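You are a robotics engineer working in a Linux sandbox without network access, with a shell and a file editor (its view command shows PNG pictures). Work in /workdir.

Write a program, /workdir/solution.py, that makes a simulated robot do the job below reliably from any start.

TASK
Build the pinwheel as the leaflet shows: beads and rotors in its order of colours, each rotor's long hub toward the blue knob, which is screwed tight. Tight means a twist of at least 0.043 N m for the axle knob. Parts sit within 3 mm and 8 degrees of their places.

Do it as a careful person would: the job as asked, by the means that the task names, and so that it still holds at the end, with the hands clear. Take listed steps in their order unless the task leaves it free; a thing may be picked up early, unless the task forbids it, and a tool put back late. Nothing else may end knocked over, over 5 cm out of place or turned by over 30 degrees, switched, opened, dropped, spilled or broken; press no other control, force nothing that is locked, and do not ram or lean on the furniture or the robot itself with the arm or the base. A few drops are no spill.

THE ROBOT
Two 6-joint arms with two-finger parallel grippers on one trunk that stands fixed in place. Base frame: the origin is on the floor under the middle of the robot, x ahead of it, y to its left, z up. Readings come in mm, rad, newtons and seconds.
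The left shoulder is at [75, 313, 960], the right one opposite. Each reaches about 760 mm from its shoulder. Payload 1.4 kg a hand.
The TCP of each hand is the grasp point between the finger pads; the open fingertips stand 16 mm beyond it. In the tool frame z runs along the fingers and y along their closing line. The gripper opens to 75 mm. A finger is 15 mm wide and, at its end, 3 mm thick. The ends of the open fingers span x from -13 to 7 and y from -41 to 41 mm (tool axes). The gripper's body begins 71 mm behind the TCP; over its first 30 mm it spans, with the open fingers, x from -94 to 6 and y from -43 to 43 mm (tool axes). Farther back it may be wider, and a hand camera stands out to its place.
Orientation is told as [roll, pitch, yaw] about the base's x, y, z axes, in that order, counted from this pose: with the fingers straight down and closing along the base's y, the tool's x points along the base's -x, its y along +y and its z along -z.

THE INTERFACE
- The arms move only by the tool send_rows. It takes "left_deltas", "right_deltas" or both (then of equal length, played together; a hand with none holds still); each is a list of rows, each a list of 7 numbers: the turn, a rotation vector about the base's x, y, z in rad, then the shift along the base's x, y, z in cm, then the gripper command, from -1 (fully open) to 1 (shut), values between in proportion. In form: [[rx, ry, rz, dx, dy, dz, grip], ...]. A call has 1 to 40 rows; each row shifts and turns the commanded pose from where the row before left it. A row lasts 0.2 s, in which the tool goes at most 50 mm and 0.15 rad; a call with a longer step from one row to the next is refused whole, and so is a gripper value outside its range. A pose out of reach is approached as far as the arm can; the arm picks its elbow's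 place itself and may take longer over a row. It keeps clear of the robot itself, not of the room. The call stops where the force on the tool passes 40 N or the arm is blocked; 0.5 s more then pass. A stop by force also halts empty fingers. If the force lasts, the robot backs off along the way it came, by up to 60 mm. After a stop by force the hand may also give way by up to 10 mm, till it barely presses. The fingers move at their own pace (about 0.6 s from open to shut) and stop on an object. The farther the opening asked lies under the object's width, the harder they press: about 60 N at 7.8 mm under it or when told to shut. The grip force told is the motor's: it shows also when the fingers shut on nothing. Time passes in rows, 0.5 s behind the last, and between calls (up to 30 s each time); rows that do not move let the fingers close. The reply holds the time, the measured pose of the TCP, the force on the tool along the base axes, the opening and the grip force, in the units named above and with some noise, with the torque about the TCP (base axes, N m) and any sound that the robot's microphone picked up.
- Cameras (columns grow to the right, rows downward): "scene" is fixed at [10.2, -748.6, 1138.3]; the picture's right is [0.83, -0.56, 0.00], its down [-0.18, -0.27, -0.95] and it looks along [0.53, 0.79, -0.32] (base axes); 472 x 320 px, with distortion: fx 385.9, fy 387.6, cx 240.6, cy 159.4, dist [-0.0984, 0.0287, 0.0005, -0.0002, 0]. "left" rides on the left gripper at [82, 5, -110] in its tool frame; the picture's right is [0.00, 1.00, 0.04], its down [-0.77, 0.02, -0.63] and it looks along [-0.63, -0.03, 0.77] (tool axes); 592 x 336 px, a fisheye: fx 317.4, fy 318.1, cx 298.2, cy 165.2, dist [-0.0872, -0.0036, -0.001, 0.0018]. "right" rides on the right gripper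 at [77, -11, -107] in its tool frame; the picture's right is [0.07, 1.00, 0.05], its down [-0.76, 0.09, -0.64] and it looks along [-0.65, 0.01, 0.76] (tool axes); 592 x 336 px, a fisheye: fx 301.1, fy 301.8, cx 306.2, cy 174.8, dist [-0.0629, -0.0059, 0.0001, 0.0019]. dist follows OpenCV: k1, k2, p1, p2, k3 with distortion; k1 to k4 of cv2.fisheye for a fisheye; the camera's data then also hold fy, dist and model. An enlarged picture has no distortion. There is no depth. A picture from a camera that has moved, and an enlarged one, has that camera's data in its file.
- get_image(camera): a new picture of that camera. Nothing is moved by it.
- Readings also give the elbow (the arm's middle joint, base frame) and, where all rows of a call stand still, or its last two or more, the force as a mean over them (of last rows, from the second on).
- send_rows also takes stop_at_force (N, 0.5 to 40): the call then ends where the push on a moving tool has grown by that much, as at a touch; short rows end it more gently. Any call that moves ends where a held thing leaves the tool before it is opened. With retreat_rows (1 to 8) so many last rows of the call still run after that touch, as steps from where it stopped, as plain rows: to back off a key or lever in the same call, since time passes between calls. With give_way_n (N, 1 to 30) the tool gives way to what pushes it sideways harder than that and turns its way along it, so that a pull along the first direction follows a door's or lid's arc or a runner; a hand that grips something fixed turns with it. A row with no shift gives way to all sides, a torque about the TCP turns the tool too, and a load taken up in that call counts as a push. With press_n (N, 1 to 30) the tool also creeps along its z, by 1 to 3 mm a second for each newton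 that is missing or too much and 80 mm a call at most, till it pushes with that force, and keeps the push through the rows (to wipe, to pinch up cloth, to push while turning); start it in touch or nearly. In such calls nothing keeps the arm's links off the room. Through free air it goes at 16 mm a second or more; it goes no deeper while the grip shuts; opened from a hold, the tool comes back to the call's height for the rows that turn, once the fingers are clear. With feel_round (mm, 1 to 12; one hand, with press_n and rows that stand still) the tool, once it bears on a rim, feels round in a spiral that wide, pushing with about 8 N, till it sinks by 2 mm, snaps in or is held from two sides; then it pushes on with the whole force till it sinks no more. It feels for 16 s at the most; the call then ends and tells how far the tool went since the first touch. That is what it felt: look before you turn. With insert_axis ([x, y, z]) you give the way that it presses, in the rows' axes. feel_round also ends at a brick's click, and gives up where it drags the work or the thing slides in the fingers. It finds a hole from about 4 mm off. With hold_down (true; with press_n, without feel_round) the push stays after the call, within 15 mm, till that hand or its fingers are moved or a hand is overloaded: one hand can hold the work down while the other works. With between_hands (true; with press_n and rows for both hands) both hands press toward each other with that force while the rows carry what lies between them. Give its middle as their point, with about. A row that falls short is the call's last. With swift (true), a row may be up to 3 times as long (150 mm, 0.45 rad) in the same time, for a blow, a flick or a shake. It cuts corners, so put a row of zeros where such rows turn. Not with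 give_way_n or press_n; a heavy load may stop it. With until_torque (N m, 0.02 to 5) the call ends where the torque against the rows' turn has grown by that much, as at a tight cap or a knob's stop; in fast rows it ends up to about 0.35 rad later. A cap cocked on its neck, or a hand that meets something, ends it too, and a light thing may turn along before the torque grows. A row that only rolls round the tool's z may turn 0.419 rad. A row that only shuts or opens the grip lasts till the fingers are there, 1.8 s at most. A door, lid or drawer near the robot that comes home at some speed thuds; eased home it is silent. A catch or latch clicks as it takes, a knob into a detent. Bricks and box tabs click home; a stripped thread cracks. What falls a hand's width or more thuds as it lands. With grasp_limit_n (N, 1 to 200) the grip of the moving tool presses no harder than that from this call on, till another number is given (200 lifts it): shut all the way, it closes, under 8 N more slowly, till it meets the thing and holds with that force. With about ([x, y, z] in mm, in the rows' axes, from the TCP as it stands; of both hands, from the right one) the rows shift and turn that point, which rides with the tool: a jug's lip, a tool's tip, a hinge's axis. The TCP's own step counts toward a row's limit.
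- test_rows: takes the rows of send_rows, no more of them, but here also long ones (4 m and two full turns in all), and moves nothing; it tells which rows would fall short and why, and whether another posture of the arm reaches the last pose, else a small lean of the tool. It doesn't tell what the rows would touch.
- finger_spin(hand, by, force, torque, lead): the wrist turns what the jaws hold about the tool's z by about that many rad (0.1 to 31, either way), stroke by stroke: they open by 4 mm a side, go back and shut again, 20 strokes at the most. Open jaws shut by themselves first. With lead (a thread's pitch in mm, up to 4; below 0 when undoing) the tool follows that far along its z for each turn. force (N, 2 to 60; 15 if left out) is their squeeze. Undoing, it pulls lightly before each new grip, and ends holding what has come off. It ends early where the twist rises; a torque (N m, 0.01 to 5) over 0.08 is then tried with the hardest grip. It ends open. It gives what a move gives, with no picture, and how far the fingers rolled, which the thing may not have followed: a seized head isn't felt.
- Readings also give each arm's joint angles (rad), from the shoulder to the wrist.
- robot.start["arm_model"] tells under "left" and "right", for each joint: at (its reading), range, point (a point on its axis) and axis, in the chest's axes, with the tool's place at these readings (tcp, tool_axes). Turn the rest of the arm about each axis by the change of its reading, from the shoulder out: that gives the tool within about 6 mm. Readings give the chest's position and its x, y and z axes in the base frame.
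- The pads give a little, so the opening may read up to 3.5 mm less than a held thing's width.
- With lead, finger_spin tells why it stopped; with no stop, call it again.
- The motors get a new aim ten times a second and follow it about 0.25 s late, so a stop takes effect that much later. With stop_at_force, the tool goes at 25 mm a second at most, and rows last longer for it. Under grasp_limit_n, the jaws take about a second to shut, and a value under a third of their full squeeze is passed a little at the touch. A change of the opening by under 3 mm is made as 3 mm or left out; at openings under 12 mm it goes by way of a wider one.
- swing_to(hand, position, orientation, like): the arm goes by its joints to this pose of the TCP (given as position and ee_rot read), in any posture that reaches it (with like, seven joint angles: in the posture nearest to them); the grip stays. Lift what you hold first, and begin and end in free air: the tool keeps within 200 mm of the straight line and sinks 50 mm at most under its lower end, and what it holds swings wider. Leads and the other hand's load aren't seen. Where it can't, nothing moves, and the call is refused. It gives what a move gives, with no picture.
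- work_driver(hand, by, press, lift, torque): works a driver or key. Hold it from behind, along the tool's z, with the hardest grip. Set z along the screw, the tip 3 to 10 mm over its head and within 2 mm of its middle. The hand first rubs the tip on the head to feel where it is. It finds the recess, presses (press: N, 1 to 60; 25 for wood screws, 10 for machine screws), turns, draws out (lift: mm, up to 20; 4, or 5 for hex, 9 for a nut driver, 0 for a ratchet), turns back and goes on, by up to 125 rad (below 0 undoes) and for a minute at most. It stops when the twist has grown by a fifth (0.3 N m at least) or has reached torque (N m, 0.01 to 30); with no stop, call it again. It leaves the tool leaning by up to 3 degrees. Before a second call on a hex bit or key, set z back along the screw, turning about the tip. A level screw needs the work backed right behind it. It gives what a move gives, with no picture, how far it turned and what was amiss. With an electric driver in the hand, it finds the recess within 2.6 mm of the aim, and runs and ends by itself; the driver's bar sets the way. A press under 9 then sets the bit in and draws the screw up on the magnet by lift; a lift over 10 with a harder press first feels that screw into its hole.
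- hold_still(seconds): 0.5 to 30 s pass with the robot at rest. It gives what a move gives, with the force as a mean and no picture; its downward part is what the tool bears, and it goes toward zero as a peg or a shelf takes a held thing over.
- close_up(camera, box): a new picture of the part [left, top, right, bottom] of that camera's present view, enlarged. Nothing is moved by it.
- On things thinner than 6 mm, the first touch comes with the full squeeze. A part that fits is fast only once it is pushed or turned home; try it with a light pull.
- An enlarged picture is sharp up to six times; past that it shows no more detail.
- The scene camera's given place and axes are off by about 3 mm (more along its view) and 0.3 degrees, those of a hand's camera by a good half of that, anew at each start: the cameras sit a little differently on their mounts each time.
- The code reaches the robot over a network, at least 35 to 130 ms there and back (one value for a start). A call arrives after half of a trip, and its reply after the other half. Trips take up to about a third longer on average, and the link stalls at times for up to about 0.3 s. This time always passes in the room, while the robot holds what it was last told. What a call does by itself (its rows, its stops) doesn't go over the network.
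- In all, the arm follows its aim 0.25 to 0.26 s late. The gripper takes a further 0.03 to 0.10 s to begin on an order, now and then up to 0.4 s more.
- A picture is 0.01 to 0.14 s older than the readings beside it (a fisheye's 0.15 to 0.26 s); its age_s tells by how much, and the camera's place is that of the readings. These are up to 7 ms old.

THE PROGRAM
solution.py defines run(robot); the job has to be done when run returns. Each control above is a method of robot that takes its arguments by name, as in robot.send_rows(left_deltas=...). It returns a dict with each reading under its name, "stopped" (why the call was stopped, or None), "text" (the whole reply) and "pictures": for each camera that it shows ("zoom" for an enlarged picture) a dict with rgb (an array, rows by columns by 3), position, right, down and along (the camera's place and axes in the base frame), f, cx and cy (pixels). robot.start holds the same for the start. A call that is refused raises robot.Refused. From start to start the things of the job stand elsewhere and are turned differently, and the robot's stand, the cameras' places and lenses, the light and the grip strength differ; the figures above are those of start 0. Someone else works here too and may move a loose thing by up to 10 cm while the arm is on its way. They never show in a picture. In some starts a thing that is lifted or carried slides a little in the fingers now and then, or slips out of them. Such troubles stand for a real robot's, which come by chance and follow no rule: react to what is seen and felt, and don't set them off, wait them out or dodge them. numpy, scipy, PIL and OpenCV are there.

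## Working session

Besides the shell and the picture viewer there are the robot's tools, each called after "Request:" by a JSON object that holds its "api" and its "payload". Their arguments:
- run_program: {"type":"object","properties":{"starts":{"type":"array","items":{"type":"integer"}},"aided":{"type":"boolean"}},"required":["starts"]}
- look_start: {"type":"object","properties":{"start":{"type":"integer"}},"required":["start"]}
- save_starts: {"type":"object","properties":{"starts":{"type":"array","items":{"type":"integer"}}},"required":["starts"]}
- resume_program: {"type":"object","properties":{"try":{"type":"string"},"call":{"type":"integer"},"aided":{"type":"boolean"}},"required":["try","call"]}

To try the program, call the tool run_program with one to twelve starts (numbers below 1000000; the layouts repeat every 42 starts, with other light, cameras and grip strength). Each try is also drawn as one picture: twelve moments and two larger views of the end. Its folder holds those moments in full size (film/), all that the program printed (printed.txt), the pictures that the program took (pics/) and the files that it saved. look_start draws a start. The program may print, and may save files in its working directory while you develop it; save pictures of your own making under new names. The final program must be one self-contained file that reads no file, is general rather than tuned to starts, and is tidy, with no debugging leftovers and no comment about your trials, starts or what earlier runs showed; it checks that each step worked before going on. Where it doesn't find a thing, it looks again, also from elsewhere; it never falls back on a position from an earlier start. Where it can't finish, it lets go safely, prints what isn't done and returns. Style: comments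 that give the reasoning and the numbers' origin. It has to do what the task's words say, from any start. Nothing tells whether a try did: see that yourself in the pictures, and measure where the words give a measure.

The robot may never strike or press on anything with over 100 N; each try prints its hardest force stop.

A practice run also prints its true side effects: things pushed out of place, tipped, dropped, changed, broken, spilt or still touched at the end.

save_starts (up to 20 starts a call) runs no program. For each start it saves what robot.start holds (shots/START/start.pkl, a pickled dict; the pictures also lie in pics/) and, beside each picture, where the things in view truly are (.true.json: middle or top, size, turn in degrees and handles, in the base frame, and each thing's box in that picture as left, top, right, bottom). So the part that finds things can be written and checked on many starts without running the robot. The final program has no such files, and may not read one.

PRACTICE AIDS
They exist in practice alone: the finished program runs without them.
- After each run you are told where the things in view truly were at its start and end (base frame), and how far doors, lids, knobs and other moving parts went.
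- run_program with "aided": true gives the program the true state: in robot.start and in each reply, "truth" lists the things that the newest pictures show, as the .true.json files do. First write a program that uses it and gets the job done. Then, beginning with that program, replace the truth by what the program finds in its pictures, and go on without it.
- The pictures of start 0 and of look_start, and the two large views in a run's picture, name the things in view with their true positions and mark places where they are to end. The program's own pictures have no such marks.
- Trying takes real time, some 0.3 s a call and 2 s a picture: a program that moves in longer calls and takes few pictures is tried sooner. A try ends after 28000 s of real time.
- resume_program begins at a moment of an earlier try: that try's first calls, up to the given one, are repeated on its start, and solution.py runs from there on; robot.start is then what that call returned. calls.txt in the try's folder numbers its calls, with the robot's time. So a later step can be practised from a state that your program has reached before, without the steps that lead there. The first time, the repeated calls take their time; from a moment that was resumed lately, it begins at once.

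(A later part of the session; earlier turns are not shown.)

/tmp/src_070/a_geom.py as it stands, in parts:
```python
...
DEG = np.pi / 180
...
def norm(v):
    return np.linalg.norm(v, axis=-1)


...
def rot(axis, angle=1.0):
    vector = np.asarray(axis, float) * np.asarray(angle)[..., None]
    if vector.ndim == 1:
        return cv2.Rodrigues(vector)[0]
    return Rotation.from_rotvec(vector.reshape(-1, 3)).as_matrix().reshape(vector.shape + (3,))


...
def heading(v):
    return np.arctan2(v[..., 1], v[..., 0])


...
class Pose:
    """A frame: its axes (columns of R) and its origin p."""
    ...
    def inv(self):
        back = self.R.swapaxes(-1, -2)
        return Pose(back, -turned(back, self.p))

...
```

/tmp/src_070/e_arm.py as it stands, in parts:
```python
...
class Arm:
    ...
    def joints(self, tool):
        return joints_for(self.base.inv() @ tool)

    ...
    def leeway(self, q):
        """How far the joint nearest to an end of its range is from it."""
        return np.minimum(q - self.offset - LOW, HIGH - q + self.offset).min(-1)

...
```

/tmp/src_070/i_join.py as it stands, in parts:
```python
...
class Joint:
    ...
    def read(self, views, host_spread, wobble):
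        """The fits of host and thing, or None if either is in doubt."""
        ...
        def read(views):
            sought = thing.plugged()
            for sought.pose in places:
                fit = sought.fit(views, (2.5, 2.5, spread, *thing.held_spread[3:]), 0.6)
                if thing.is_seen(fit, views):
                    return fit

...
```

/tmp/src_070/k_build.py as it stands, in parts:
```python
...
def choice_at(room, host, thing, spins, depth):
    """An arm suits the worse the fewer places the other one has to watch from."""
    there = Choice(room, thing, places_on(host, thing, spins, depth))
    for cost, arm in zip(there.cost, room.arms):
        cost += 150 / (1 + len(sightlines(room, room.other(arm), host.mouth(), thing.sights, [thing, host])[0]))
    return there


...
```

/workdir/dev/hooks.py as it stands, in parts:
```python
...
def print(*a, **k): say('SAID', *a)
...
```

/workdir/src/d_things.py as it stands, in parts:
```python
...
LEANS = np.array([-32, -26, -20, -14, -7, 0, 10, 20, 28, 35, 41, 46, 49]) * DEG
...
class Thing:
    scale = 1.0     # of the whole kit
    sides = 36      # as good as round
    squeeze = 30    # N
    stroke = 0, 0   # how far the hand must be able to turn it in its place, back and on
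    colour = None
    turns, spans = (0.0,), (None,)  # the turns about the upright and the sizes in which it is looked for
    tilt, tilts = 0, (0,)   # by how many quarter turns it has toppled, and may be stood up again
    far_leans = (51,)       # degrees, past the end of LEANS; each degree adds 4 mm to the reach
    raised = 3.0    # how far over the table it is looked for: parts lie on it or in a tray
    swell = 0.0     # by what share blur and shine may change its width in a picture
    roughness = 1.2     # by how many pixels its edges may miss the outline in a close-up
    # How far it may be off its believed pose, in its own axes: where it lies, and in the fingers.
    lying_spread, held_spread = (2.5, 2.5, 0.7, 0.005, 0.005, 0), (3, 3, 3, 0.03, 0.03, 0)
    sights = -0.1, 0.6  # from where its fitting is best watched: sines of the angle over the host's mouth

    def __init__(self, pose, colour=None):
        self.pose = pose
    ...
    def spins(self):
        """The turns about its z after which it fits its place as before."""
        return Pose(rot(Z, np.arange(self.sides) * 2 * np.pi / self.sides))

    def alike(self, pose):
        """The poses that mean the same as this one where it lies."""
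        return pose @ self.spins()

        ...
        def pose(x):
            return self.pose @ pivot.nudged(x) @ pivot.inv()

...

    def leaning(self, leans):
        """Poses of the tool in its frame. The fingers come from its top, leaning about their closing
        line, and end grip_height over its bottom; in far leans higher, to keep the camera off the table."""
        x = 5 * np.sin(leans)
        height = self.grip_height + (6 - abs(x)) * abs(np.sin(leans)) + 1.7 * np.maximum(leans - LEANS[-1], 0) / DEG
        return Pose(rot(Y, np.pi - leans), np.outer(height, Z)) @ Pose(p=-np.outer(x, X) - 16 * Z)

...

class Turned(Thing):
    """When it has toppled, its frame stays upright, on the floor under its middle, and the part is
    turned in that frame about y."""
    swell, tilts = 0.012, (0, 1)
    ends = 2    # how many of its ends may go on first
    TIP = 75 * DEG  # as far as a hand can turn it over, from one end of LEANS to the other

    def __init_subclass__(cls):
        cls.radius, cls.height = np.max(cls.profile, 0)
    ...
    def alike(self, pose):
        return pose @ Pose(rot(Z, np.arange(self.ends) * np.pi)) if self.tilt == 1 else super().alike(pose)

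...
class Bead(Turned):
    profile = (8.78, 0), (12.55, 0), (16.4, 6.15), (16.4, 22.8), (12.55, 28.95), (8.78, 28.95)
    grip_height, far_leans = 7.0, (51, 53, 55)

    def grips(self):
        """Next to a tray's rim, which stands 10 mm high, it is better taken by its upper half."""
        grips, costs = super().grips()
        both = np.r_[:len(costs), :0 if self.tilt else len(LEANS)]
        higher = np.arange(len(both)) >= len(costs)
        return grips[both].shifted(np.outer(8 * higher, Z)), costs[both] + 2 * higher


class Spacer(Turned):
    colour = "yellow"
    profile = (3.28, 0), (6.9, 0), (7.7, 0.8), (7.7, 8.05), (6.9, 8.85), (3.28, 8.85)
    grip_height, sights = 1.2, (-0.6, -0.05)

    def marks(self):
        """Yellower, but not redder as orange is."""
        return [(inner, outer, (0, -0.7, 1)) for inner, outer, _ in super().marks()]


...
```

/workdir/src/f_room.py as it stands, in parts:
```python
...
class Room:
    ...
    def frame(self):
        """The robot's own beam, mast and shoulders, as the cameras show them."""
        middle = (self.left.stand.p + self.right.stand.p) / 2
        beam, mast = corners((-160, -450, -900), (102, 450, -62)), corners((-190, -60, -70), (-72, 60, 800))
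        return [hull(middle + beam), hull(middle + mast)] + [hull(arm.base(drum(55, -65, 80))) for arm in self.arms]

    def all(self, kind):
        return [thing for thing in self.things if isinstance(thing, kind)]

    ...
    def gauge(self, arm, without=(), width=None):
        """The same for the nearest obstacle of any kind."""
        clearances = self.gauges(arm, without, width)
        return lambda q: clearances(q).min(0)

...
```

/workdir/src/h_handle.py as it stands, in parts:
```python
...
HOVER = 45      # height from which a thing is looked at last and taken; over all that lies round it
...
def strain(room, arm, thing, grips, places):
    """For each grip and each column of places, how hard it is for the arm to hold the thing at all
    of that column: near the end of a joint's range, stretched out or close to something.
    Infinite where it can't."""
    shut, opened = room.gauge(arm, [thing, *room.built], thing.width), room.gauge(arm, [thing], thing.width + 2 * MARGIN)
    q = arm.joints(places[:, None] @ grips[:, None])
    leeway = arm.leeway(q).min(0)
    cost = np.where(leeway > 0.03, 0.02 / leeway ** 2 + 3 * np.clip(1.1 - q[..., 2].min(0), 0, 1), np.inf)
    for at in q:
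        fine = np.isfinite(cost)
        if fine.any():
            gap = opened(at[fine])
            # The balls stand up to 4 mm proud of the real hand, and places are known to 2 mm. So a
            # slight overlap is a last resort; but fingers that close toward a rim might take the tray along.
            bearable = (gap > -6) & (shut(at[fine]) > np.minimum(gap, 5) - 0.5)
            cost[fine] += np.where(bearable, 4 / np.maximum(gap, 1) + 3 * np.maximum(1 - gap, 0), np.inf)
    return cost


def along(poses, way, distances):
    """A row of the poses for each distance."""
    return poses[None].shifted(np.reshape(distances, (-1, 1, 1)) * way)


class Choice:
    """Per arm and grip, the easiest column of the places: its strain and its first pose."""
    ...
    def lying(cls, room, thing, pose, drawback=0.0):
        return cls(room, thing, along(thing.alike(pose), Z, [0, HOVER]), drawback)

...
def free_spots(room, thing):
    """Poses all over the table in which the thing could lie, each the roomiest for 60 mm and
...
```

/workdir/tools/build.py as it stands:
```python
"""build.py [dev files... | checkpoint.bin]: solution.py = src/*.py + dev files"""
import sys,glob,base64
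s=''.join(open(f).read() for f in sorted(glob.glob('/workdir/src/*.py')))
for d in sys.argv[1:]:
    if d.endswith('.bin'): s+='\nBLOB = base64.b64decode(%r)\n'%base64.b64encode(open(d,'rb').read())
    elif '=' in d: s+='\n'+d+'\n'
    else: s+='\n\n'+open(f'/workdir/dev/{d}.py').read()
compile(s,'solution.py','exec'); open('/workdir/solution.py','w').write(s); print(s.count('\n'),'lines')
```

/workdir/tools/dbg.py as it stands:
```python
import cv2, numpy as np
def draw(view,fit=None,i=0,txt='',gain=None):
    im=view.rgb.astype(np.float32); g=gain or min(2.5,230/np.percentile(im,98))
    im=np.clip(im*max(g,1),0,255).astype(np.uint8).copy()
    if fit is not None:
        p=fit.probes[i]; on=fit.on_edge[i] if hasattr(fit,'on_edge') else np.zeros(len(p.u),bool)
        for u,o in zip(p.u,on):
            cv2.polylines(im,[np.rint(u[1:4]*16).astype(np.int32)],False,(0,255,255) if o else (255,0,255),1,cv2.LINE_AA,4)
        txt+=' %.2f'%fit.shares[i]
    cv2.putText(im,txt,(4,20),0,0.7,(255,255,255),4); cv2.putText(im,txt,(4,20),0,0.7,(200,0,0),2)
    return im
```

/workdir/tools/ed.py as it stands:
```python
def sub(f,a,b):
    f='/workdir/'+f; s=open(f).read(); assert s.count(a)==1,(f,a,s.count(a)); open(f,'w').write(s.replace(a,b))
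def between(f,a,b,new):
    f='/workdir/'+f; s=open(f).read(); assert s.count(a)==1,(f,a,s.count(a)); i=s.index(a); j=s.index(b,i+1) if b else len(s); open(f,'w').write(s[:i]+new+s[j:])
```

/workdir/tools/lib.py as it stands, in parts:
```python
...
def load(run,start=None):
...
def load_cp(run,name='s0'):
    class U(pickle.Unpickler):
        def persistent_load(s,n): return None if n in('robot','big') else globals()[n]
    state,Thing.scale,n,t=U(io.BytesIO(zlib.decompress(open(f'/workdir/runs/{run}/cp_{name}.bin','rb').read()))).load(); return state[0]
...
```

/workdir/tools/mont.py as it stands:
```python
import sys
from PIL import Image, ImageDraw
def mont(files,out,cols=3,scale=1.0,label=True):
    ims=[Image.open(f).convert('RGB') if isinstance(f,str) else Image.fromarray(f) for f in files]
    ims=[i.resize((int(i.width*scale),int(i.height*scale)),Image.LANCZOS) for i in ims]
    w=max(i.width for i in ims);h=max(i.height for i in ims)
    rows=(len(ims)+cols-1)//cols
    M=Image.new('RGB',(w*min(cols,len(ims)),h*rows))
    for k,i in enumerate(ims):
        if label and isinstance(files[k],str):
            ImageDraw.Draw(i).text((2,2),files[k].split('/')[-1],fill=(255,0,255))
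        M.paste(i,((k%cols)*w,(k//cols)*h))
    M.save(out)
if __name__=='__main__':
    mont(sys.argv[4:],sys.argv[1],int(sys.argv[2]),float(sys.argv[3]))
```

```bash
kill -- -$(cat /tmp/bash_jobs.1000/8ccbe4546257/pid); cd /workdir && cat > /tmp/e5.py <<'EOF'
exec(open('/workdir/tools/ed.py').read())
f='src/d_things.py'
between(f,"    grip_height, far_leans = 7.0, (51, 53, 55)\n","class Spacer(","""    grip_height, far_leans, lifts = 7.0, (51, 53, 55), (0, 8)


""")
sub(f,"    raised = 3.0 ","    lifts = (0,)    # how much higher than usual it can be gripped, to keep the fingers over a tray's rim\n    raised = 3.0 ")
between(f,"    def leaning(self, leans):","class Turned(","""    def leaning(self, leans, lifts=0):
        \"\"\"Poses of the tool in its frame. The fingers come from its top, leaning about their closing
        line, and end grip_height over its bottom; in far leans higher, to keep the camera off the table.\"\"\"
        x, lifts = 5 * np.sin(leans), np.maximum(1.7 * (leans - LEANS[-1]) / DEG, lifts)
        height = self.grip_height + (6 - abs(x)) * abs(np.sin(leans)) + lifts
        return Pose(rot(Y, np.pi - leans), np.outer(height, Z)) @ Pose(p=-np.outer(x, X) - 16 * Z)

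    def grips(self):
        \"\"\"The tool's poses that it can be held in, and what speaks against each.\"\"\"
        leans, lifts = (a.ravel() for a in np.meshgrid(np.r_[LEANS, np.multiply(self.far_leans, DEG)], self.lifts))
        return self.leaning(leans, lifts), leans ** 2 + 6 * (leans > LEANS[-1]) + lifts / 4


""")
f='src/h_handle.py'
between(f,"            gap = opened(at[fine])","    return cost\n","""            gap = opened(at[fine])
            # The balls stand up to 4 mm proud of the real hand, and places are known to 2 mm. So a
            # slight overlap is a last resort. So are fingers that close toward a rim, which they may pinch.
            pinch = np.maximum(np.minimum(gap, 5) - shut(at[fine]), 0)
            bearable = (gap > -6) & (pinch < np.clip(gap, 0, 5) + 1)
            cost[fine] += np.where(bearable, 4 / np.maximum(gap, 1) + 3 * np.maximum(1 - gap, 0) + 3 * pinch, np.inf)
""")
EOF
cat tools/ed.py; python /tmp/e5.py; sed -n 8,32p src/h_handle.py; sed -n '/^class Bead/,/^class Knob/p' src/d_things.py;  sed -n '/def leaning/,/^class Turned/p' src/d_things.py
cat > /tmp/d8.py <<'EOF'
exec(open('/workdir/tools/lib.py').read())
import cProfile,pstats
room=load_cp('070_start27','s1')
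th=[b for b in room.all(Bead) if b.colour=='green'][0]; st=room.all(Stick)[0]
t0=time.time(); here=Choice.lying(room,th,th.pose); print(here.cost, time.time()-t0)
there=choice_at(room,st,th,th.spins(),150); print(here.cost+there.cost, time.time()-t0)
for th in th,room.all(Block)[0]:
    t0=time.time(); sp=free_spots(room,th); S=[Choice.lying(room,th,*s) for s in sp]; print(len(sp),time.time()-t0)
EOF
python /tmp/d8.py
```

```text
def sub(f,a,b):
    f='/workdir/'+f; s=open(f).read(); assert s.count(a)==1,(f,a,s.count(a)); open(f,'w').write(s.replace(a,b))
def between(f,a,b,new):
    f='/workdir/'+f; s=open(f).read(); assert s.count(a)==1,(f,a,s.count(a)); i=s.index(a); j=s.index(b,i+1) if b else len(s); open(f,'w').write(s[:i]+new+s[j:])


def strain(room, arm, thing, grips, places):
    """For each grip and each column of places, how hard it is for the arm to hold the thing at all
    of that column: near the end of a joint's range, stretched out or close to something.
    Infinite where it can't."""
    shut, opened = room.gauge(arm, [thing, *room.built], thing.width), room.gauge(arm, [thing], thing.width + 2 * MARGIN)
    q = arm.joints(places[:, None] @ grips[:, None])
    leeway = arm.leeway(q).min(0)
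    cost = np.where(leeway > 0.03, 0.02 / leeway ** 2 + 3 * np.clip(1.1 - q[..., 2].min(0), 0, 1), np.inf)
    for at in q:
        fine = np.isfinite(cost)
        if fine.any():
            gap = opened(at[fine])
            # The balls stand up to 4 mm proud of the real hand, and places are known to 2 mm. So a
            # slight overlap is a last resort. So are fingers that close toward a rim, which they may pinch.
            pinch = np.maximum(np.minimum(gap, 5) - shut(at[fine]), 0)
            bearable = (gap > -6) & (pinch < np.clip(gap, 0, 5) + 1)
            cost[fine] += np.where(bearable, 4 / np.maximum(gap, 1) + 3 * np.maximum(1 - gap, 0) + 3 * pinch, np.inf)
    return cost


def along(poses, way, distances):
    """A row of the poses for each distance."""
    return poses[None].shifted(np.reshape(distances, (-1, 1, 1)) * way)
class Bead(Turned):
    profile = (8.78, 0), (12.55, 0), (16.4, 6.15), (16.4, 22.8), (12.55, 28.95), (8.78, 28.95)
    grip_height, far_leans, lifts = 7.0, (51, 53, 55), (0, 8)


class Spacer(Turned):
    colour = "yellow"
    profile = (3.28, 0), (6.9, 0), (7.7, 0.8), (7.7, 8.05), (6.9, 8.85), (3.28, 8.85)
    grip_height, sights = 1.2, (-0.6, -0.05)

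    def marks(self):
        """Yellower, but not redder as orange is."""
        return [(inner, outer, (0, -0.7, 1)) for inner, outer, _ in super().marks()]


class Knob(Turned):
    def leaning(self, leans, lifts=0):
        """Poses of the tool in its frame. The fingers come from its top, leaning about their closing
        line, and end grip_height over its bottom; in far leans higher, to keep the camera off the table."""
        x, lifts = 5 * np.sin(leans), np.maximum(1.7 * (leans - LEANS[-1]) / DEG, lifts)
        height = self.grip_height + (6 - abs(x)) * abs(np.sin(leans)) + lifts
        return Pose(rot(Y, np.pi - leans), np.outer(height, Z)) @ Pose(p=-np.outer(x, X) - 16 * Z)

    def grips(self):
        """The tool's poses that it can be held in, and what speaks against each."""
        leans, lifts = (a.ravel() for a in np.meshgrid(np.r_[LEANS, np.multiply(self.far_leans, DEG)], self.lifts))
        return self.leaning(leans, lifts), leans ** 2 + 6 * (leans > LEANS[-1]) + lifts / 4


class Turned(Thing):
[[11.88 12.37 12.95 15.62   inf   inf   inf   inf  9.9   9.38  9.47  9.63  9.75  5.14  4.23  4.03  3.49  3.9   4.61 10.29   inf   inf   inf   inf  2.25  1.86  1.93  1.99  2.04  5.08  5.12  5.03]
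 [  inf   inf   inf   inf   inf   inf   inf   inf   inf   inf   inf 11.2  10.93  5.87  4.82  4.39   inf   inf   inf   inf   inf   inf   inf   inf   inf   inf   inf  3.22  2.84  5.82  5.67  5.39]] 0.0538935661315918
[[  inf   inf   inf   inf   inf   inf   inf   inf   inf   inf   inf   inf   inf   inf   inf   inf   inf   inf   inf   inf   inf   inf   inf   inf   inf   inf   inf   inf   inf   inf   inf   inf]
 [  inf   inf   inf   inf   inf   inf   inf   inf   inf   inf   inf 14.18 13.41 11.27 10.22  9.79   inf   inf   inf   inf   inf   inf   inf   inf   inf   inf   inf  6.61  6.29 12.2  12.07 11.79]] 0.20703601837158203
23 2.235832691192627
46 1.064317226409912
```

```bash
cd /workdir && python tools/build.py hooks full drop
```

```text
2641 lines
```

Request:
{"api": "run_program", "payload": {"starts": [22,27,73,47,66,70]}}

```text
start 22: the program ran to its end; ended at 1440 s after 655 calls; force stops 0; side effects: none; picture: runs/071_start22/film.png
truly, at the start (base frame, mm): pinwheel foot middle [424.0, -143.0, 755.0], turned 15.0 degrees; square stick middle [443.0, 43.0, 758.0], turned 84.0 degrees; axle block middle [457.0, 110.0, 761.0], turned 91.0 degrees; pinwheel rotor middle [334.0, -319.0, 757.0], turned 70.0 degrees; large bead middle [649.0, 200.0, 754.0], turned 10.0 degrees; pinwheel rotor middle [223.0, -438.0, 757.0], turned -146.0 degrees; large bead middle [482.0, 200.0, 760.0], turned 103.0 degrees; pinwheel rotor middle [222.0, -275.0, 757.0], turned 6.0 degrees; large bead middle [309.0, 261.0, 754.0], turned 61.0 degrees; axle spacer middle [370.0, 221.0, 749.0], turned 125.0 degrees; axle spacer middle [336.0, 90.0, 749.0], turned 37.0 degrees; axle knob middle [472.0, -481.0, 746.0], turned -86.0 degrees; stick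 parts tray middle [449.0, 123.0, 750.0], turned -101.0 degrees; rotor tray middle [292.0, -372.0, 747.0], turned -102.0 degrees; pinwheel leaflet middle [692.0, -116.0, 872.0], turned -96.0 degrees
truly, at the end (base frame, mm): pinwheel foot middle [424.0, -143.0, 755.0], turned 15.0 degrees; square stick middle [423.0, -143.0, 840.0], turned 15.0 degrees; axle block middle [370.0, -158.0, 929.0], turned -75.0 degrees; pinwheel rotor middle [386.0, -154.0, 932.0], turned 87.0 degrees; large bead middle [424.0, -144.0, 845.0], turned -74.0 degrees; pinwheel rotor middle [361.0, -160.0, 931.0], turned -71.0 degrees; large bead middle [424.0, -143.0, 815.0], turned -7.0 degrees; pinwheel rotor middle [337.0, -167.0, 929.0], turned 105.0 degrees; large bead middle [423.0, -143.0, 786.0], turned 16.0 degrees; axle spacer middle [403.0, -149.0, 933.0], turned 124.0 degrees; axle spacer middle [400.0, -121.0, 775.0], turned -59.0 degrees; axle knob middle [472.0, -481.0, 746.0], turned -86.0 degrees; rotor tray middle [292.0, -372.0, 747.0], turned -102.0 degrees; stick parts tray middle [450.0, 124.0, 750.0], turned -101.0 degrees
[204  423] SAID the green bead slipped out of the fingers; starting that step afresh
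[268  558] SAID the white bead slipped out of the fingers; starting that step afresh
[601 1306] SAID the yellow spacer slipped out of the fingers; starting that step afresh
[654 1435] SAID The pinwheel isn't finished: the yellow spacer is nowhere to be seen. Fitted so far: wooden stick, green bead, white bead, orange bead, brown block, yellow spacer, orange rotor, white rotor, green rotor; all other parts are still to be fitted.

start 27: the program ran to its end; ended at 2006 s after 854 calls; force stops 0; side effects: none; picture: runs/071_start27/film.png
truly, at the start (base frame, mm): pinwheel foot middle [532.0, -253.0, 755.0], turned -161.0 degrees; square stick middle [454.0, -47.0, 757.0], turned -107.0 degrees; axle block middle [447.0, 11.0, 759.0], turned 95.0 degrees; pinwheel rotor middle [471.0, -435.0, 758.0], turned -55.0 degrees; large bead middle [396.0, 142.0, 759.0], turned -87.0 degrees; pinwheel rotor middle [310.0, -570.0, 758.0], turned -119.0 degrees; large bead middle [503.0, 128.0, 759.0], turned 60.0 degrees; pinwheel rotor middle [313.0, -378.0, 758.0], turned -75.0 degrees; large bead middle [602.0, 117.0, 759.0], turned 88.0 degrees; axle spacer middle [451.0, 40.0, 749.0], turned 162.0 degrees; axle spacer middle [364.0, 81.0, 749.0], turned 61.0 degrees; axle knob middle [333.0, -487.0, 752.0], turned -156.0 degrees; rotor tray middle [403.0, -490.0, 748.0], turned -96.0 degrees; stick parts tray middle [468.0, 32.0, 750.0], turned -102.0 degrees; pinwheel leaflet middle [759.0, -240.0, 873.0], turned -94.0 degrees
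truly, at the end (base frame, mm): pinwheel foot middle [532.0, -253.0, 755.0], turned -161.0 degrees; square stick middle [531.0, -252.0, 835.0], turned 19.0 degrees; axle block middle [514.0, -204.0, 918.0], turned -161.0 degrees; pinwheel rotor middle [519.0, -219.0, 921.0], turned 21.0 degrees; large bead middle [530.0, -252.0, 840.0], turned -115.0 degrees; pinwheel rotor middle [511.0, -196.0, 920.0], turned -180.0 degrees; large bead middle [530.0, -252.0, 812.0], turned 18.0 degrees; pinwheel rotor middle [503.0, -173.0, 919.0], turned -159.0 degrees; large bead middle [531.0, -253.0, 784.0], turned 75.0 degrees; axle spacer middle [524.0, -234.0, 922.0], turned 18.0 degrees; axle spacer middle [498.0, -158.0, 918.0], turned 19.0 degrees; axle knob middle [494.0, -147.0, 918.0], turned -161.0 degrees; rotor tray middle [403.0, -490.0, 748.0], turned -96.0 degrees; stick parts tray middle [468.0, 32.0, 750.0], turned -102.0 degrees
[853 1999] SAID The pinwheel is built and its knob is tight.

start 73: the program ran to its end; ended at 1330 s after 597 calls; force stops 0; side effects: none; picture: runs/071_start73/film.png
truly, at the start (base frame, mm): pinwheel foot middle [465.0, -197.0, 753.0], turned -15.0 degrees; square stick middle [399.0, -37.0, 753.0], turned 64.0 degrees; axle block middle [418.0, 2.0, 758.0], turned -106.0 degrees; pinwheel rotor middle [384.0, -443.0, 755.0], turned 151.0 degrees; large bead middle [344.0, 167.0, 757.0], turned -145.0 degrees; pinwheel rotor middle [236.0, -506.0, 755.0], turned -163.0 degrees; large bead middle [431.0, 223.0, 752.0], turned 58.0 degrees; pinwheel rotor middle [250.0, -359.0, 755.0], turned -49.0 degrees; large bead middle [494.0, 75.0, 757.0], turned -40.0 degrees; axle spacer middle [280.0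, 79.0, 742.0], turned -61.0 degrees; axle spacer middle [356.0, 81.0, 747.0], turned 155.0 degrees; axle knob middle [349.0, -607.0, 750.0], turned 51.0 degrees; rotor tray middle [316.0, -475.0, 746.0], turned -104.0 degrees; stick parts tray middle [418.0, 28.0, 748.0], turned -106.0 degrees; pinwheel leaflet middle [676.0, -252.0, 871.0], turned -98.0 degrees
truly, at the end (base frame, mm): pinwheel foot middle [462.0, -196.0, 753.0], turned -15.0 degrees; square stick middle [461.0, -197.0, 832.0], turned 75.0 degrees; axle block middle [449.0, -246.0, 916.0], turned -15.0 degrees; pinwheel rotor middle [384.0, -443.0, 755.0], turned 151.0 degrees; large bead middle [461.0, -197.0, 837.0], turned 101.0 degrees; pinwheel rotor middle [236.0, -506.0, 755.0], turned -163.0 degrees; large bead middle [462.0, -197.0, 809.0], turned -11.0 degrees; pinwheel rotor middle [250.0, -359.0, 755.0], turned -49.0 degrees; large bead middle [462.0, -196.0, 782.0], turned -126.0 degrees; axle spacer middle [429.0, -251.0, 745.0], turned 25.0 degrees; axle spacer middle [356.0, 81.0, 747.0], turned 155.0 degrees; axle knob middle [349.0, -607.0, 750.0], turned 51.0 degrees; rotor tray middle [316.0, -475.0, 746.0], turned -104.0 degrees; pinwheel leaflet middle [676.0, -252.0, 871.0], turned -98.0 degrees; stick parts tray middle [419.0, 29.0, 748.0], turned -106.0 degrees
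[207  449] SAID the green bead slipped out of the fingers; starting that step afresh
[275  591] SAID the white bead slipped out of the fingers; starting that step afresh
[294  643] SAID the white bead isn't where it was; starting that step afresh
[463  997] SAID the yellow spacer slipped out of the fingers; starting that step afresh
[477 1027] SAID no grip suits the yellow spacer; starting that step afresh
[491 1059] SAID no grip suits the yellow spacer; starting that step afresh
[503 1091] SAID no grip suits the yellow spacer; starting that step afresh
[517 1124] SAID no grip suits the yellow spacer; starting that step afresh
[531 1156] SAID no grip suits the yellow spacer; starting that step afresh
[543 1184] SAID no grip suits the yellow spacer; starting that step afresh
[557 1220] SAID no grip suits the yellow spacer; starting that step afresh
[569 1255] SAID no grip suits the yellow spacer; starting that step afresh
[582 1288] SAID no grip suits the yellow spacer; starting that step afresh
[596 1325] SAID The pinwheel isn't finished: the yellow spacer couldn't be fitted. Fitted so far: wooden stick, green bead, white bead, orange bead, brown block; all other parts are still to be fitted.

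start 47: the program ran to its end; ended at 1686 s after 771 calls; force stops 0; side effects: none; picture: runs/071_start47/film.png
truly, at the start (base frame, mm): pinwheel foot middle [485.0, 85.0, 751.0], turned -21.0 degrees; square stick middle [477.0, 258.0, 753.0], turned -81.0 degrees; axle block middle [476.0, 310.0, 755.0], turned -80.0 degrees; pinwheel rotor middle [562.0, -120.0, 754.0], turned -2.0 degrees; large bead middle [541.0, 414.0, 755.0], turned -31.0 degrees; pinwheel rotor middle [446.0, -262.0, 754.0], turned -19.0 degrees; large bead middle [348.0, 496.0, 750.0], turned 144.0 degrees; pinwheel rotor middle [414.0, -131.0, 754.0], turned -108.0 degrees; large bead middle [428.0, 506.0, 750.0], turned 77.0 degrees; axle spacer middle [383.0, 347.0, 745.0], turned -131.0 degrees; axle spacer middle [395.0, 279.0, 745.0], turned -42.0 degrees; axle knob middle [745.0, -259.0, 743.0], turned -21.0 degrees; stick parts tray middle [465.0, 334.0, 746.0], turned -80.0 degrees; rotor tray middle [537.0, -202.0, 744.0], turned -76.0 degrees
truly, at the end (base frame, mm): pinwheel foot middle [485.0, 85.0, 751.0], turned -21.0 degrees; square stick middle [484.0, 84.0, 833.0], turned 69.0 degrees; axle block middle [466.0, 35.0, 918.0], turned -21.0 degrees; pinwheel rotor middle [472.0, 50.0, 921.0], turned 159.0 degrees; large bead middle [484.0, 84.0, 838.0], turned -66.0 degrees; pinwheel rotor middle [464.0, 27.0, 920.0], turned -19.0 degrees; large bead middle [485.0, 85.0, 809.0], turned 31.0 degrees; pinwheel rotor middle [455.0, 4.0, 919.0], turned -23.0 degrees; large bead middle [484.0, 85.0, 781.0], turned -114.0 degrees; axle spacer middle [478.0, 66.0, 922.0], turned 163.0 degrees; axle knob middle [745.0, -259.0, 743.0],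 turned -21.0 degrees; stick parts tray middle [466.0, 333.0, 746.0], turned -79.0 degrees; rotor tray middle [537.0, -202.0, 744.0], turned -76.0 degrees
[211  469] SAID the green bead slipped out of the fingers; starting that step afresh
[312  682] SAID the white bead slipped out of the fingers; starting that step afresh
[477 1030] SAID the yellow spacer slipped out of the fingers; starting that step afresh
[721 1560] SAID the yellow spacer slipped out of the fingers; starting that step afresh
[770 1680] SAID The pinwheel isn't finished: the yellow spacer is nowhere to be seen. Fitted so far: wooden stick, green bead, white bead, orange bead, brown block, yellow spacer, orange rotor, white rotor, green rotor; all other parts are still to be fitted.

start 66: the program ran to its end; ended at 1705 s after 781 calls; force stops 0; side effects: none; picture: runs/071_start66/film.png
truly, at the start (base frame, mm): pinwheel foot middle [551.0, -156.0, 762.0], turned -1.0 degrees; square stick middle [497.0, -4.0, 766.0], turned -98.0 degrees; axle block middle [522.0, 69.0, 768.0], turned -85.0 degrees; pinwheel rotor middle [557.0, -364.0, 765.0], turned 138.0 degrees; large bead middle [627.0, 160.0, 767.0], turned -75.0 degrees; pinwheel rotor middle [420.0, -444.0, 765.0], turned -171.0 degrees; large bead middle [422.0, 276.0, 761.0], turned 24.0 degrees; pinwheel rotor middle [453.0, -304.0, 765.0], turned 155.0 degrees; large bead middle [496.0, 273.0, 761.0], turned 19.0 degrees; axle spacer middle [427.0, 96.0, 757.0], turned 19.0 degrees; axle spacer middle [372.0, 154.0, 751.0], turned 5.0 degrees; axle knob middle [544.0, -519.0, 759.0], turned -46.0 degrees; rotor tray middle [512.0, -414.0, 755.0], turned -105.0 degrees; stick parts tray middle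 [509.0, 81.0, 758.0], turned -98.0 degrees
truly, at the end (base frame, mm): pinwheel foot middle [551.0, -156.0, 762.0], turned -1.0 degrees; square stick middle [550.0, -156.0, 843.0], turned 179.0 degrees; axle block middle [498.0, -155.0, 928.0], turned -91.0 degrees; pinwheel rotor middle [515.0, -156.0, 931.0], turned -91.0 degrees; large bead middle [550.0, -157.0, 848.0], turned -128.0 degrees; pinwheel rotor middle [491.0, -155.0, 930.0], turned 87.0 degrees; large bead middle [550.0, -157.0, 820.0], turned 117.0 degrees; pinwheel rotor middle [466.0, -155.0, 929.0], turned -90.0 degrees; large bead middle [551.0, -157.0, 791.0], turned -92.0 degrees; axle spacer middle [532.0, -156.0, 932.0], turned -91.0 degrees; axle spacer middle [480.0, -198.0, 754.0], turned -157.0 degrees; axle knob middle [544.0, -519.0, 759.0], turned -46.0 degrees; rotor tray middle [512.0, -414.0, 755.0], turned -105.0 degrees; stick parts tray middle [510.0, 80.0, 758.0], turned -98.0 degrees
[230  492] SAID the green bead slipped out of the fingers; starting that step afresh
[287  602] SAID the white bead slipped out of the fingers; starting that step afresh
[450  935] SAID the yellow spacer slipped out of the fingers; starting that step afresh
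[644 1363] SAID the yellow spacer slipped out of the fingers; starting that step afresh
[658 1401] SAID no grip suits the yellow spacer; starting that step afresh
[670 1429] SAID no grip suits the yellow spacer; starting that step afresh
[684 1460] SAID no grip suits the yellow spacer; starting that step afresh
[696 1491] SAID no grip suits the yellow spacer; starting that step afresh
[710 1522] SAID no grip suits the yellow spacer; starting that step afresh
[725 1561] SAID no grip suits the yellow spacer; starting that step afresh
[737 1596] SAID no grip suits the yellow spacer; starting that step afresh
[752 1634] SAID no grip suits the yellow spacer; starting that step afresh
[766 1666] SAID no grip suits the yellow spacer; starting that step afresh
[780 1699] SAID The pinwheel isn't finished: the yellow spacer couldn't be fitted. Fitted so far: wooden stick, green bead, white bead, orange bead, brown block, yellow spacer, orange rotor, white rotor, green rotor; all other parts are still to be fitted.

start 70: the program ran to its end; ended at 2432 s after 1097 calls; force stops 0; side effects: none; picture: runs/071_start70/film.png
truly, at the start (base frame, mm): pinwheel foot middle [432.0, -93.0, 749.0], turned 24.0 degrees; square stick middle [350.0, 32.0, 751.0], turned 94.0 degrees; axle block middle [372.0, 102.0, 753.0], turned -93.0 degrees; pinwheel rotor middle [424.0, -410.0, 751.0], turned -7.0 degrees; large bead middle [432.0, 145.0, 753.0], turned -79.0 degrees; pinwheel rotor middle [279.0, -476.0, 751.0], turned -1.0 degrees; large bead middle [315.0, 198.0, 753.0], turned 72.0 degrees; pinwheel rotor middle [280.0, -342.0, 751.0], turned -101.0 degrees; large bead middle [237.0, 297.0, 748.0], turned 127.0 degrees; axle spacer middle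 [303.0, 69.0, 743.0], turned -169.0 degrees; axle spacer middle [316.0, 163.0, 743.0], turned 119.0 degrees; axle knob middle [384.0, -521.0, 746.0], turned -157.0 degrees; stick parts tray middle [355.0, 120.0, 743.0], turned -91.0 degrees; pinwheel leaflet middle [646.0, -87.0, 866.0], turned -88.0 degrees; rotor tray middle [371.0, -444.0, 741.0], turned -93.0 degrees
truly, at the end (base frame, mm): pinwheel foot middle [432.0, -92.0, 749.0], turned 24.0 degrees; square stick middle [431.0, -93.0, 832.0], turned 24.0 degrees; axle block middle [382.0, -115.0, 919.0], turned -66.0 degrees; pinwheel rotor middle [398.0, -108.0, 922.0], turned -66.0 degrees; large bead middle [431.0, -93.0, 837.0], turned -141.0 degrees; pinwheel rotor middle [375.0, -118.0, 921.0], turned -69.0 degrees; large bead middle [432.0, -93.0, 808.0], turned -4.0 degrees; pinwheel rotor middle [352.0, -129.0, 920.0], turned -76.0 degrees; large bead middle [432.0, -92.0, 779.0], turned 44.0 degrees; axle spacer middle [413.0, -101.0, 923.0], turned -64.0 degrees; axle spacer middle [336.0, -135.0, 919.0], turned 109.0 degrees; axle knob middle [348.0, -135.0, 740.0], turned 37.0 degrees; rotor tray middle [371.0, -444.0, 741.0], turned -93.0 degrees; stick parts tray middle [355.0, 118.0, 743.0], turned -91.0 degrees
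[386  789] SAID the wooden stick has turned too far in the fingers; starting that step afresh
[451  919] SAID the green bead slipped out of the fingers; starting that step afresh
[509 1042] SAID the white bead slipped out of the fingers; starting that step afresh
[856 1808] SAID the yellow spacer slipped out of the fingers; starting that step afresh
[959 2038] SAID the blue knob slipped out of the fingers; starting that step afresh
[973 2073] SAID no grip suits the blue knob; starting that step afresh
[987 2117] SAID no grip suits the blue knob; starting that step afresh
[1002 2156] SAID no grip suits the blue knob; starting that step afresh
[1016 2192] SAID no grip suits the blue knob; starting that step afresh
[1028 2230] SAID no grip suits the blue knob; starting that step afresh
[1040 2268] SAID no grip suits the blue knob; starting that step afresh
[1055 2315] SAID no grip suits the blue knob; starting that step afresh
[1069 2355] SAID no grip suits the blue knob; starting that step afresh
[1084 2391] SAID no grip suits the blue knob; starting that step afresh
[1096 2427] SAID The pinwheel isn't finished: the blue knob couldn't be fitted. Fitted so far: wooden stick, green bead, white bead, orange bead, brown block, yellow spacer, orange rotor, white rotor, green rotor, yellow spacer; all other parts are still to be fitted.
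```

```bash
cd /workdir; for f in runs/0[56][0-9]_start*/printed.txt; do case $f in runs/06[5-9]*) continue;; esac; grep -H "slipped\|fallen" $f | cut -c1-150; done; ls -d runs/05*_start* runs/06[0-4]_start* | wc -l; sed -n '1,/CHECKPOINT s1$/p' runs/071_start70/log.txt | cut -c1-160; grep -h "found again" runs/071_start{73,66,70}/log.txt | grep -v bead | awk 'NR%6==1' | cut -c1-140
```

```text
runs/050_start42/printed.txt:[1102 2113] SAID The hands couldn't be taken clear: the yellow spacer slipped out of the fingers.
runs/058_start259/printed.txt:[150  350] SAID the wooden stick slipped out of the fingers; starting that step afresh
runs/059_start254/printed.txt:[561 1218] SAID the yellow spacer slipped out of the fingers; starting that step afresh
runs/064_start22/printed.txt:the yellow spacer slipped out of the fingers; starting that step afresh
runs/064_start23/printed.txt:the blue knob slipped out of the fingers; starting that step afresh
147
[ 64  159] calibrated 1.0036
[141  314] [None, 'green', 'white', 'orange', 'brown', 'yellow', 'orange', 'white', 'green', 'yellow', 'blue']
[141  314] CHECKPOINT s0
[154  335] picked wooden stick left [ 12.3  -0.  119.1] [-1.   0.  -0.1] w 10.8 11.5 cost 2.0
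[163  357]   measured host [-0.2  0.3 -0. ] [-0.   0.   0.1] grasp [ 0.8 -0.7 -2. ] [3.3 0.1 0.4]
[172  368]   glance [-0.9 -3.1 -2.1] believed [-0.9  0.  -1.7]
[186  409]   push 2:64.4 3:64.3 4:64.6 5:64.6 6:63.9 7:63.3 8:62.6 0:64.1
[193  421]   measured host [0.7 0.3 0. ] [ 0.1 -0.1 -0.1] grasp [ 0.2 -0.3 -1.3] [ 0.   0.5 -0.2]
[201  429]   glance [-0.7 -0.7 -1.3] believed [-0.9  0.2 -1.8]
[215  471]   push 2:63.5 3:63.5 4:63.8 5:64.0 6:63.0 7:62.5 8:61.8 0:63.3
[222  486]   measured host [-1.1 -0.3 -0.2] [-0.  0.  0.] grasp [-0.5  0.1 -2. ] [ 0.1  1.2 -0.6]
[231  495]   glance [-0.1  0.2 -0.9] believed [-1.6 -0.6 -1.4]
[245  538]   push 2:64.1 3:64.6 4:64.9 5:64.0 6:63.5 7:62.9 8:62.4 0:63.2
[252  548]   measured host [ 1.3 -0.5  0.3] [-0.2 -0.  -0.1] grasp [-1.1  1.7 -0.5] [-0.  -0.2  0.4]
[260  556]   glance [-1.4  0.9  0. ] believed [-1.4  0.1 -1. ]
[260  556]      stir
[263  564]   glance [-3.7  1.8  1. ] believed [-3.8 -1.7  0.4]
[270  573]   measured host [-0.2 -0.5 -0.2] [-0.1  0.1  0.1] grasp [ 0.5 -1.7 -2.5] [0.  1.5 0.1]
[279  583]   glance [ 1.2 -2.2 -1.2] believed [-0.3  0.1 -1.7]
[279  583]      stir
[282  591]   glance [-0.9 -0.8 -0.5] believed [-3.6 -0.4  0. ]
[289  604]   measured host [0.4 1.7 0.1] [ 0.3 -0.1 -0.1] grasp [ 0.2  1.  -3.8] [-0.   1.4  0.2]
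[297  611]   glance [-0.5 -0.5 -1.5] believed [-0.7 -0.2 -1.5]
[311  654]   push 2:64.2 3:64.6 4:64.5 5:64.2 6:63.7 7:62.6 8:62.3 0:63.2
[318  665]   measured host [-0.7 -0.   0.1] [0.  0.1 0.1] grasp [-0.1  1.5 -2.5] [-0.   0.7  0.3]
[326  673]   glance [-1.9  1.2 -0.4] believed [-0.7  0.1 -1. ]
[326  673]      stir
[329  681]   glance [-2.5  2.1 -0. ] believed [-3.8 -0.9  0.2]
[336  694]   measured host [-0.1 -1.2  0.2] [-0.  -0.1 -0. ] grasp [-1.  -2.7 -1. ] [-0.   1.5 -0.2]
[345  704]   glance [-0.3 -0.5 -0.4] believed [-1.4  0.1 -1.3]
[345  704]      stir
[348  712]   glance [-1.1  1.4  0.3] believed [-3.5 -0.3 -0.2]
[355  721]   measured host [ 0.6 -0.2 -0.1] [-0.2  0.1  0.1] grasp [ 0.7  0.9 -5.3] [-0.   2.1 -0.3]
[364  731]   glance [-0.1 -0.3 -0.6] believed [-1.6 -0.1 -1.5]
[378  774]   push 2:63.6 3:63.7 4:64.1 5:63.6 6:63.0 7:61.8 8:61.8 0:63.0
[386  789] SAID the wooden stick has turned too far in the fingers; starting that step afresh
[402  826] picked wooden stick left [12.   0.  91.6] [-0.9  0.  -0.4] w 10.8 11.5 cost 1.8
[410  845]   measured host [-0.2  1.2  0.2] [ 0.3 -0.1 -0. ] grasp [ 0.6  0.2 -1.8] [ 0.1  0.4 -0.3]
[418  853]   glance [ 0.1  0.2 -3.9] believed [ 0.2  0.2 -3.8]
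[433  879]   push 2:60.9 2:59.6 3:58.0 3:56.5 3:55.5 4:53.9 4:52.8 4:43.7 4:41.3 4:41.1 5:41.4 6:41.7 0:41.8
[439  890]   inspected wooden stick 24.5 [  0.6   1.  -24.5] want 23.8
[439  890] CHECKPOINT s1
[477 1027] found again yellow spacer tilt 1 [ 422.3 -251.6  740. ] z[  0.   0. 100.] was [ 418.7 -328.3  916.4] z[-27. -96.  -4.]
[557 1220] found again yellow spacer tilt 1 [ 422.3 -250.3  738.8] z[  0.  -0. 100.] was [ 422.4 -250.8  739. ] z[ -0.   0. 100.]
[670 1429] found again yellow spacer tilt 1 [ 478.6 -196.7  747.1] z[ -0.   0. 100.] was [ 478.7 -196.1  747.4] z[  0.  -0. 100.]
[752 1634] found again yellow spacer tilt 1 [ 478.6 -196.8  747.4] z[ -0.   0. 100.] was [ 477.8 -196.6  747.5] z[  0.  -0. 100.]
[987 2117] found again blue knob tilt 2 [ 346.7 -134.1  736.6] z[ -1.  -0. 100.] was [ 346.7 -133.3  735.4] z[ -0.   0. 100.]
[1069 2355] found again blue knob tilt 2 [ 345.5 -132.9  736.7] z[  0.   0. 100.] was [ 346.7 -133.5  735.7] z[ -1.   0. 100.]
```

```bash
cd /workdir && cat > /tmp/d9.py <<'EOF'
exec(open('/workdir/tools/lib.py').read())
for run,cp,kind,tilt in (('071_start73','s5',Spacer,1),('071_start66','s9',Spacer,1),('071_start70','s10',Knob,2)):
    room=load_cp(run,cp); L=pickle.load(open(f'/workdir/runs/{run}/log.pkl','rb'))
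    for (s,R,p),t in zip(L['things'],room.things): t.pose=Pose(R,p)
    th=min([t for t in room.all(kind) if t not in room.built],key=lambda t:norm(t.pose.p-room.built[0].pose.p)); th.tilt=tilt
    rel=room.built[0].pose.inv()@th.pose; print(run,th,'in foot frame',rel.p,round(heading(rel.x)/DEG),'world yaw',round(heading(th.pose.x)/DEG))
    for turn,w in ((0,th.width),(180,th.width),(90,th.height),(270,th.height)):
        if tilt==2 and turn: break
        grips=Pose(rot(Z,turn*DEG))@th.leaning(LEANS)
        for arm in room.arms:
            q=arm.joints(along(th.alike(th.pose) if tilt==2 else th.pose[None],Z,[0,HOVER])[:,None]@grips[:,None])
            gap=room.gauge(arm,[th],w+11)(q.reshape(-1,6)).reshape(q.shape[:-1]); gap[:,arm.leeway(q).min(0)<0.03]=-99
            print('  ',turn,arm.side,'at part',gap[0].max(1).round().astype(int),'with hover',gap.min(0).max(1).round().astype(int))
EOF
python /tmp/d9.py
```

```text
071_start73 yellow spacer in foot frame [-63.93  21.35 -29.75] 40 world yaw 115
   0 left at part [-99 -99 -99 -99 -99 -99 -99 -99 -99 -99 -99 -99 -99] with hover [-99 -99 -99 -99 -99 -99 -99 -99 -99 -99 -99 -99 -99]
   0 right at part [-20 -18 -19 -21 -32 -49 -26 -24 -99 -99 -99 -99 -99] with hover [-20 -18 -19 -21 -32 -49 -26 -25 -99 -99 -99 -99 -99]
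   180 left at part [-99 -99 -99 -99 -99 -99 -99 -99 -99 -99 -99 -13 -13] with hover [-99 -99 -99 -99 -99 -99 -99 -99 -99 -99 -99 -16 -15]
   180 right at part [ -3  -2  -2  -4 -14 -28 -25 -31 -43 -31 -16 -13 -13] with hover [-11 -12 -13 -17 -26 -31 -37 -31 -43 -31 -17 -16 -15]
   90 left at part [-99 -99 -99 -99 -99 -99 -99 -99 -99 -99 -99 -99 -99] with hover [-99 -99 -99 -99 -99 -99 -99 -99 -99 -99 -99 -99 -99]
   90 right at part [-99 -99 -99 -99 -99 -99 -99 -99 -99 -99 -99 -99 -99] with hover [-99 -99 -99 -99 -99 -99 -99 -99 -99 -99 -99 -99 -99]
   270 left at part [-99 -99 -99 -99 -99 -99 -99 -99 -99 -99 -99 -99 -99] with hover [-99 -99 -99 -99 -99 -99 -99 -99 -99 -99 -99 -99 -99]
   270 right at part [-99 -25 -27 -19 -23 -23 -25 -18 -12 -11  -7  -3  -6] with hover [-99 -25 -27 -19 -28 -29 -36 -29 -16 -12 -19 -19 -15]
071_start66 yellow spacer in foot frame [-70.78 -43.6  -30.42] 114 world yaw 112
   0 left at part [-99 -99 -99 -99 -99 -99 -99 -99 -99 -99 -99 -99 -99] with hover [-99 -99 -99 -99 -99 -99 -99 -99 -99 -99 -99 -99 -99]
   0 right at part [-16 -11 -18 -30 -44 -46 -44 -32 -21 -17 -99 -99 -99] with hover [-20 -19 -23 -30 -44 -48 -47 -39 -38 -25 -99 -99 -99]
   180 left at part [-99 -99 -99 -99 -99 -99 -99 -99 -99 -99 -40 -48 -43] with hover [-99 -99 -99 -99 -99 -99 -99 -99 -99 -99 -40 -48 -43]
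   180 right at part [ -9 -21 -15 -15  -8 -21 -35 -42 -46 -44 -31 -21 -18] with hover [-11 -23 -22 -19 -26 -24 -35 -42 -48 -44 -39 -35 -32]
   90 left at part [-99 -99 -99 -99 -99 -99 -99 -99 -99 -99 -99 -99 -99] with hover [-99 -99 -99 -99 -99 -99 -99 -99 -99 -99 -99 -99 -99]
   90 right at part [-99 -99 -99 -99 -99 -99 -99 -99 -99 -99 -99 -99 -99] with hover [-99 -99 -99 -99 -99 -99 -99 -99 -99 -99 -99 -99 -99]
   270 left at part [-99 -99 -99 -99 -99 -99 -99 -99 -99 -99 -99 -99 -99] with hover [-99 -99 -99 -99 -99 -99 -99 -99 -99 -99 -99 -99 -99]
   270 right at part [-99 -99 -99 -99 -34 -44 -45 -46 -38 -21  -7  -3  -1] with hover [-99 -99 -99 -99 -38 -47 -45 -46 -38 -26 -19 -19 -18]
071_start70 blue knob in foot frame [-94.66  -4.72 -28.99] -24 world yaw 0
   0 left at part [ -7 -22 -20 -17 -23 -17 -26 -29 -21 -12  -5   3   6] with hover [ -9 -24 -22 -18 -24 -22 -27 -41 -39 -26 -20 -16 -13]
   0 right at part [ -8  -7  -5  -9 -23 -36 -40 -37 -37 -20  -7   2   6] with hover [-10 -15 -18 -18 -24 -37 -42 -41 -37 -24 -18 -15 -13]
```

```bash
cd /workdir && python tools/build.py && cp solution.py /tmp/final_072.py && rm -rf /tmp/src_072 && cp -r src /tmp/src_072 && grep -n -i "truth\|open(\|pickle\|checkpoint\|DROP\b\|start [0-9]\|trial \|debug" solution.py; awk 'length>130' solution.py | wc -l; sed -n 1,45p solution.py; python - <<'EOF'
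import ast,collections,re
s=open('/workdir/solution.py').read(); t=ast.parse(s)
names={n.name for n in ast.walk(t) if isinstance(n,(ast.FunctionDef,ast.ClassDef))}|{x.id for n in ast.walk(t) if isinstance(n,ast.Assign) for tg in n.targets for x in ast.walk(tg) if isinstance(x,ast.Name)}
print('unused:',[n for n in names if len(re.findall(r'\b%s\b'%n,s))<2])
EOF
```

```text
2432 lines
264:    then only add a constant, and drop out of differences."""
1977:        """A bead has to drop home. A part on the axle only has to leave room for the next to get on."""
2030:    TRIAL = 12 * DEG    # enough to take up the give of wrist and pinwheel
2103:            stopped = self.turn(start, start + self.TRIAL if withstood else end, depth, 0.9, until_torque=limit)
0
"""Builds the pinwheel that the leaflet shows.

The arms are soft and read their hands centimetres off, while the parts fit to half a millimetre.
So the work rests on the hand cameras and on fitting each part's known outline to their close-ups:

1. Both arms are calibrated by looking at the pinwheel's foot from many postures.
2. The table is surveyed, and the order of colours is read from the leaflet.
3. Stick, beads, axle block, spacer, rotors, spacer and knob are fitted in turn. One hand holds
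   the part while the other one watches, and each part is looked at again once it is let go.
   A part that was moved, missed or lost is searched for, and its step starts afresh.
4. The knob is tried with a light pull, and turned until it withstands more than the twist asked for.

The file runs from the general to the particular: geometry, pictures, the things, the arms,
planning, calibration, picking, joining, finding, and last the job itself with run().
"""

import copy
import itertools
import time

import cv2
import numpy as np
from scipy import ndimage
from scipy.optimize import least_squares
from scipy.spatial import ConvexHull
from scipy.spatial.distance import cdist
from scipy.spatial.transform import Rotation

X, Y, Z = np.eye(3)
DEG = np.pi / 180
RANDOM = np.random.default_rng(0)


class Trouble(Exception):
    """A step didn't work; the message says which."""


class NoWay(Trouble):
    """The planners found nothing."""


class Lost(Trouble):
    """The part isn't where it was believed to be."""


unused: ['__call__', '__getitem__', '__matmul__', 'on_plane', '__init_subclass__', '__str__']
```

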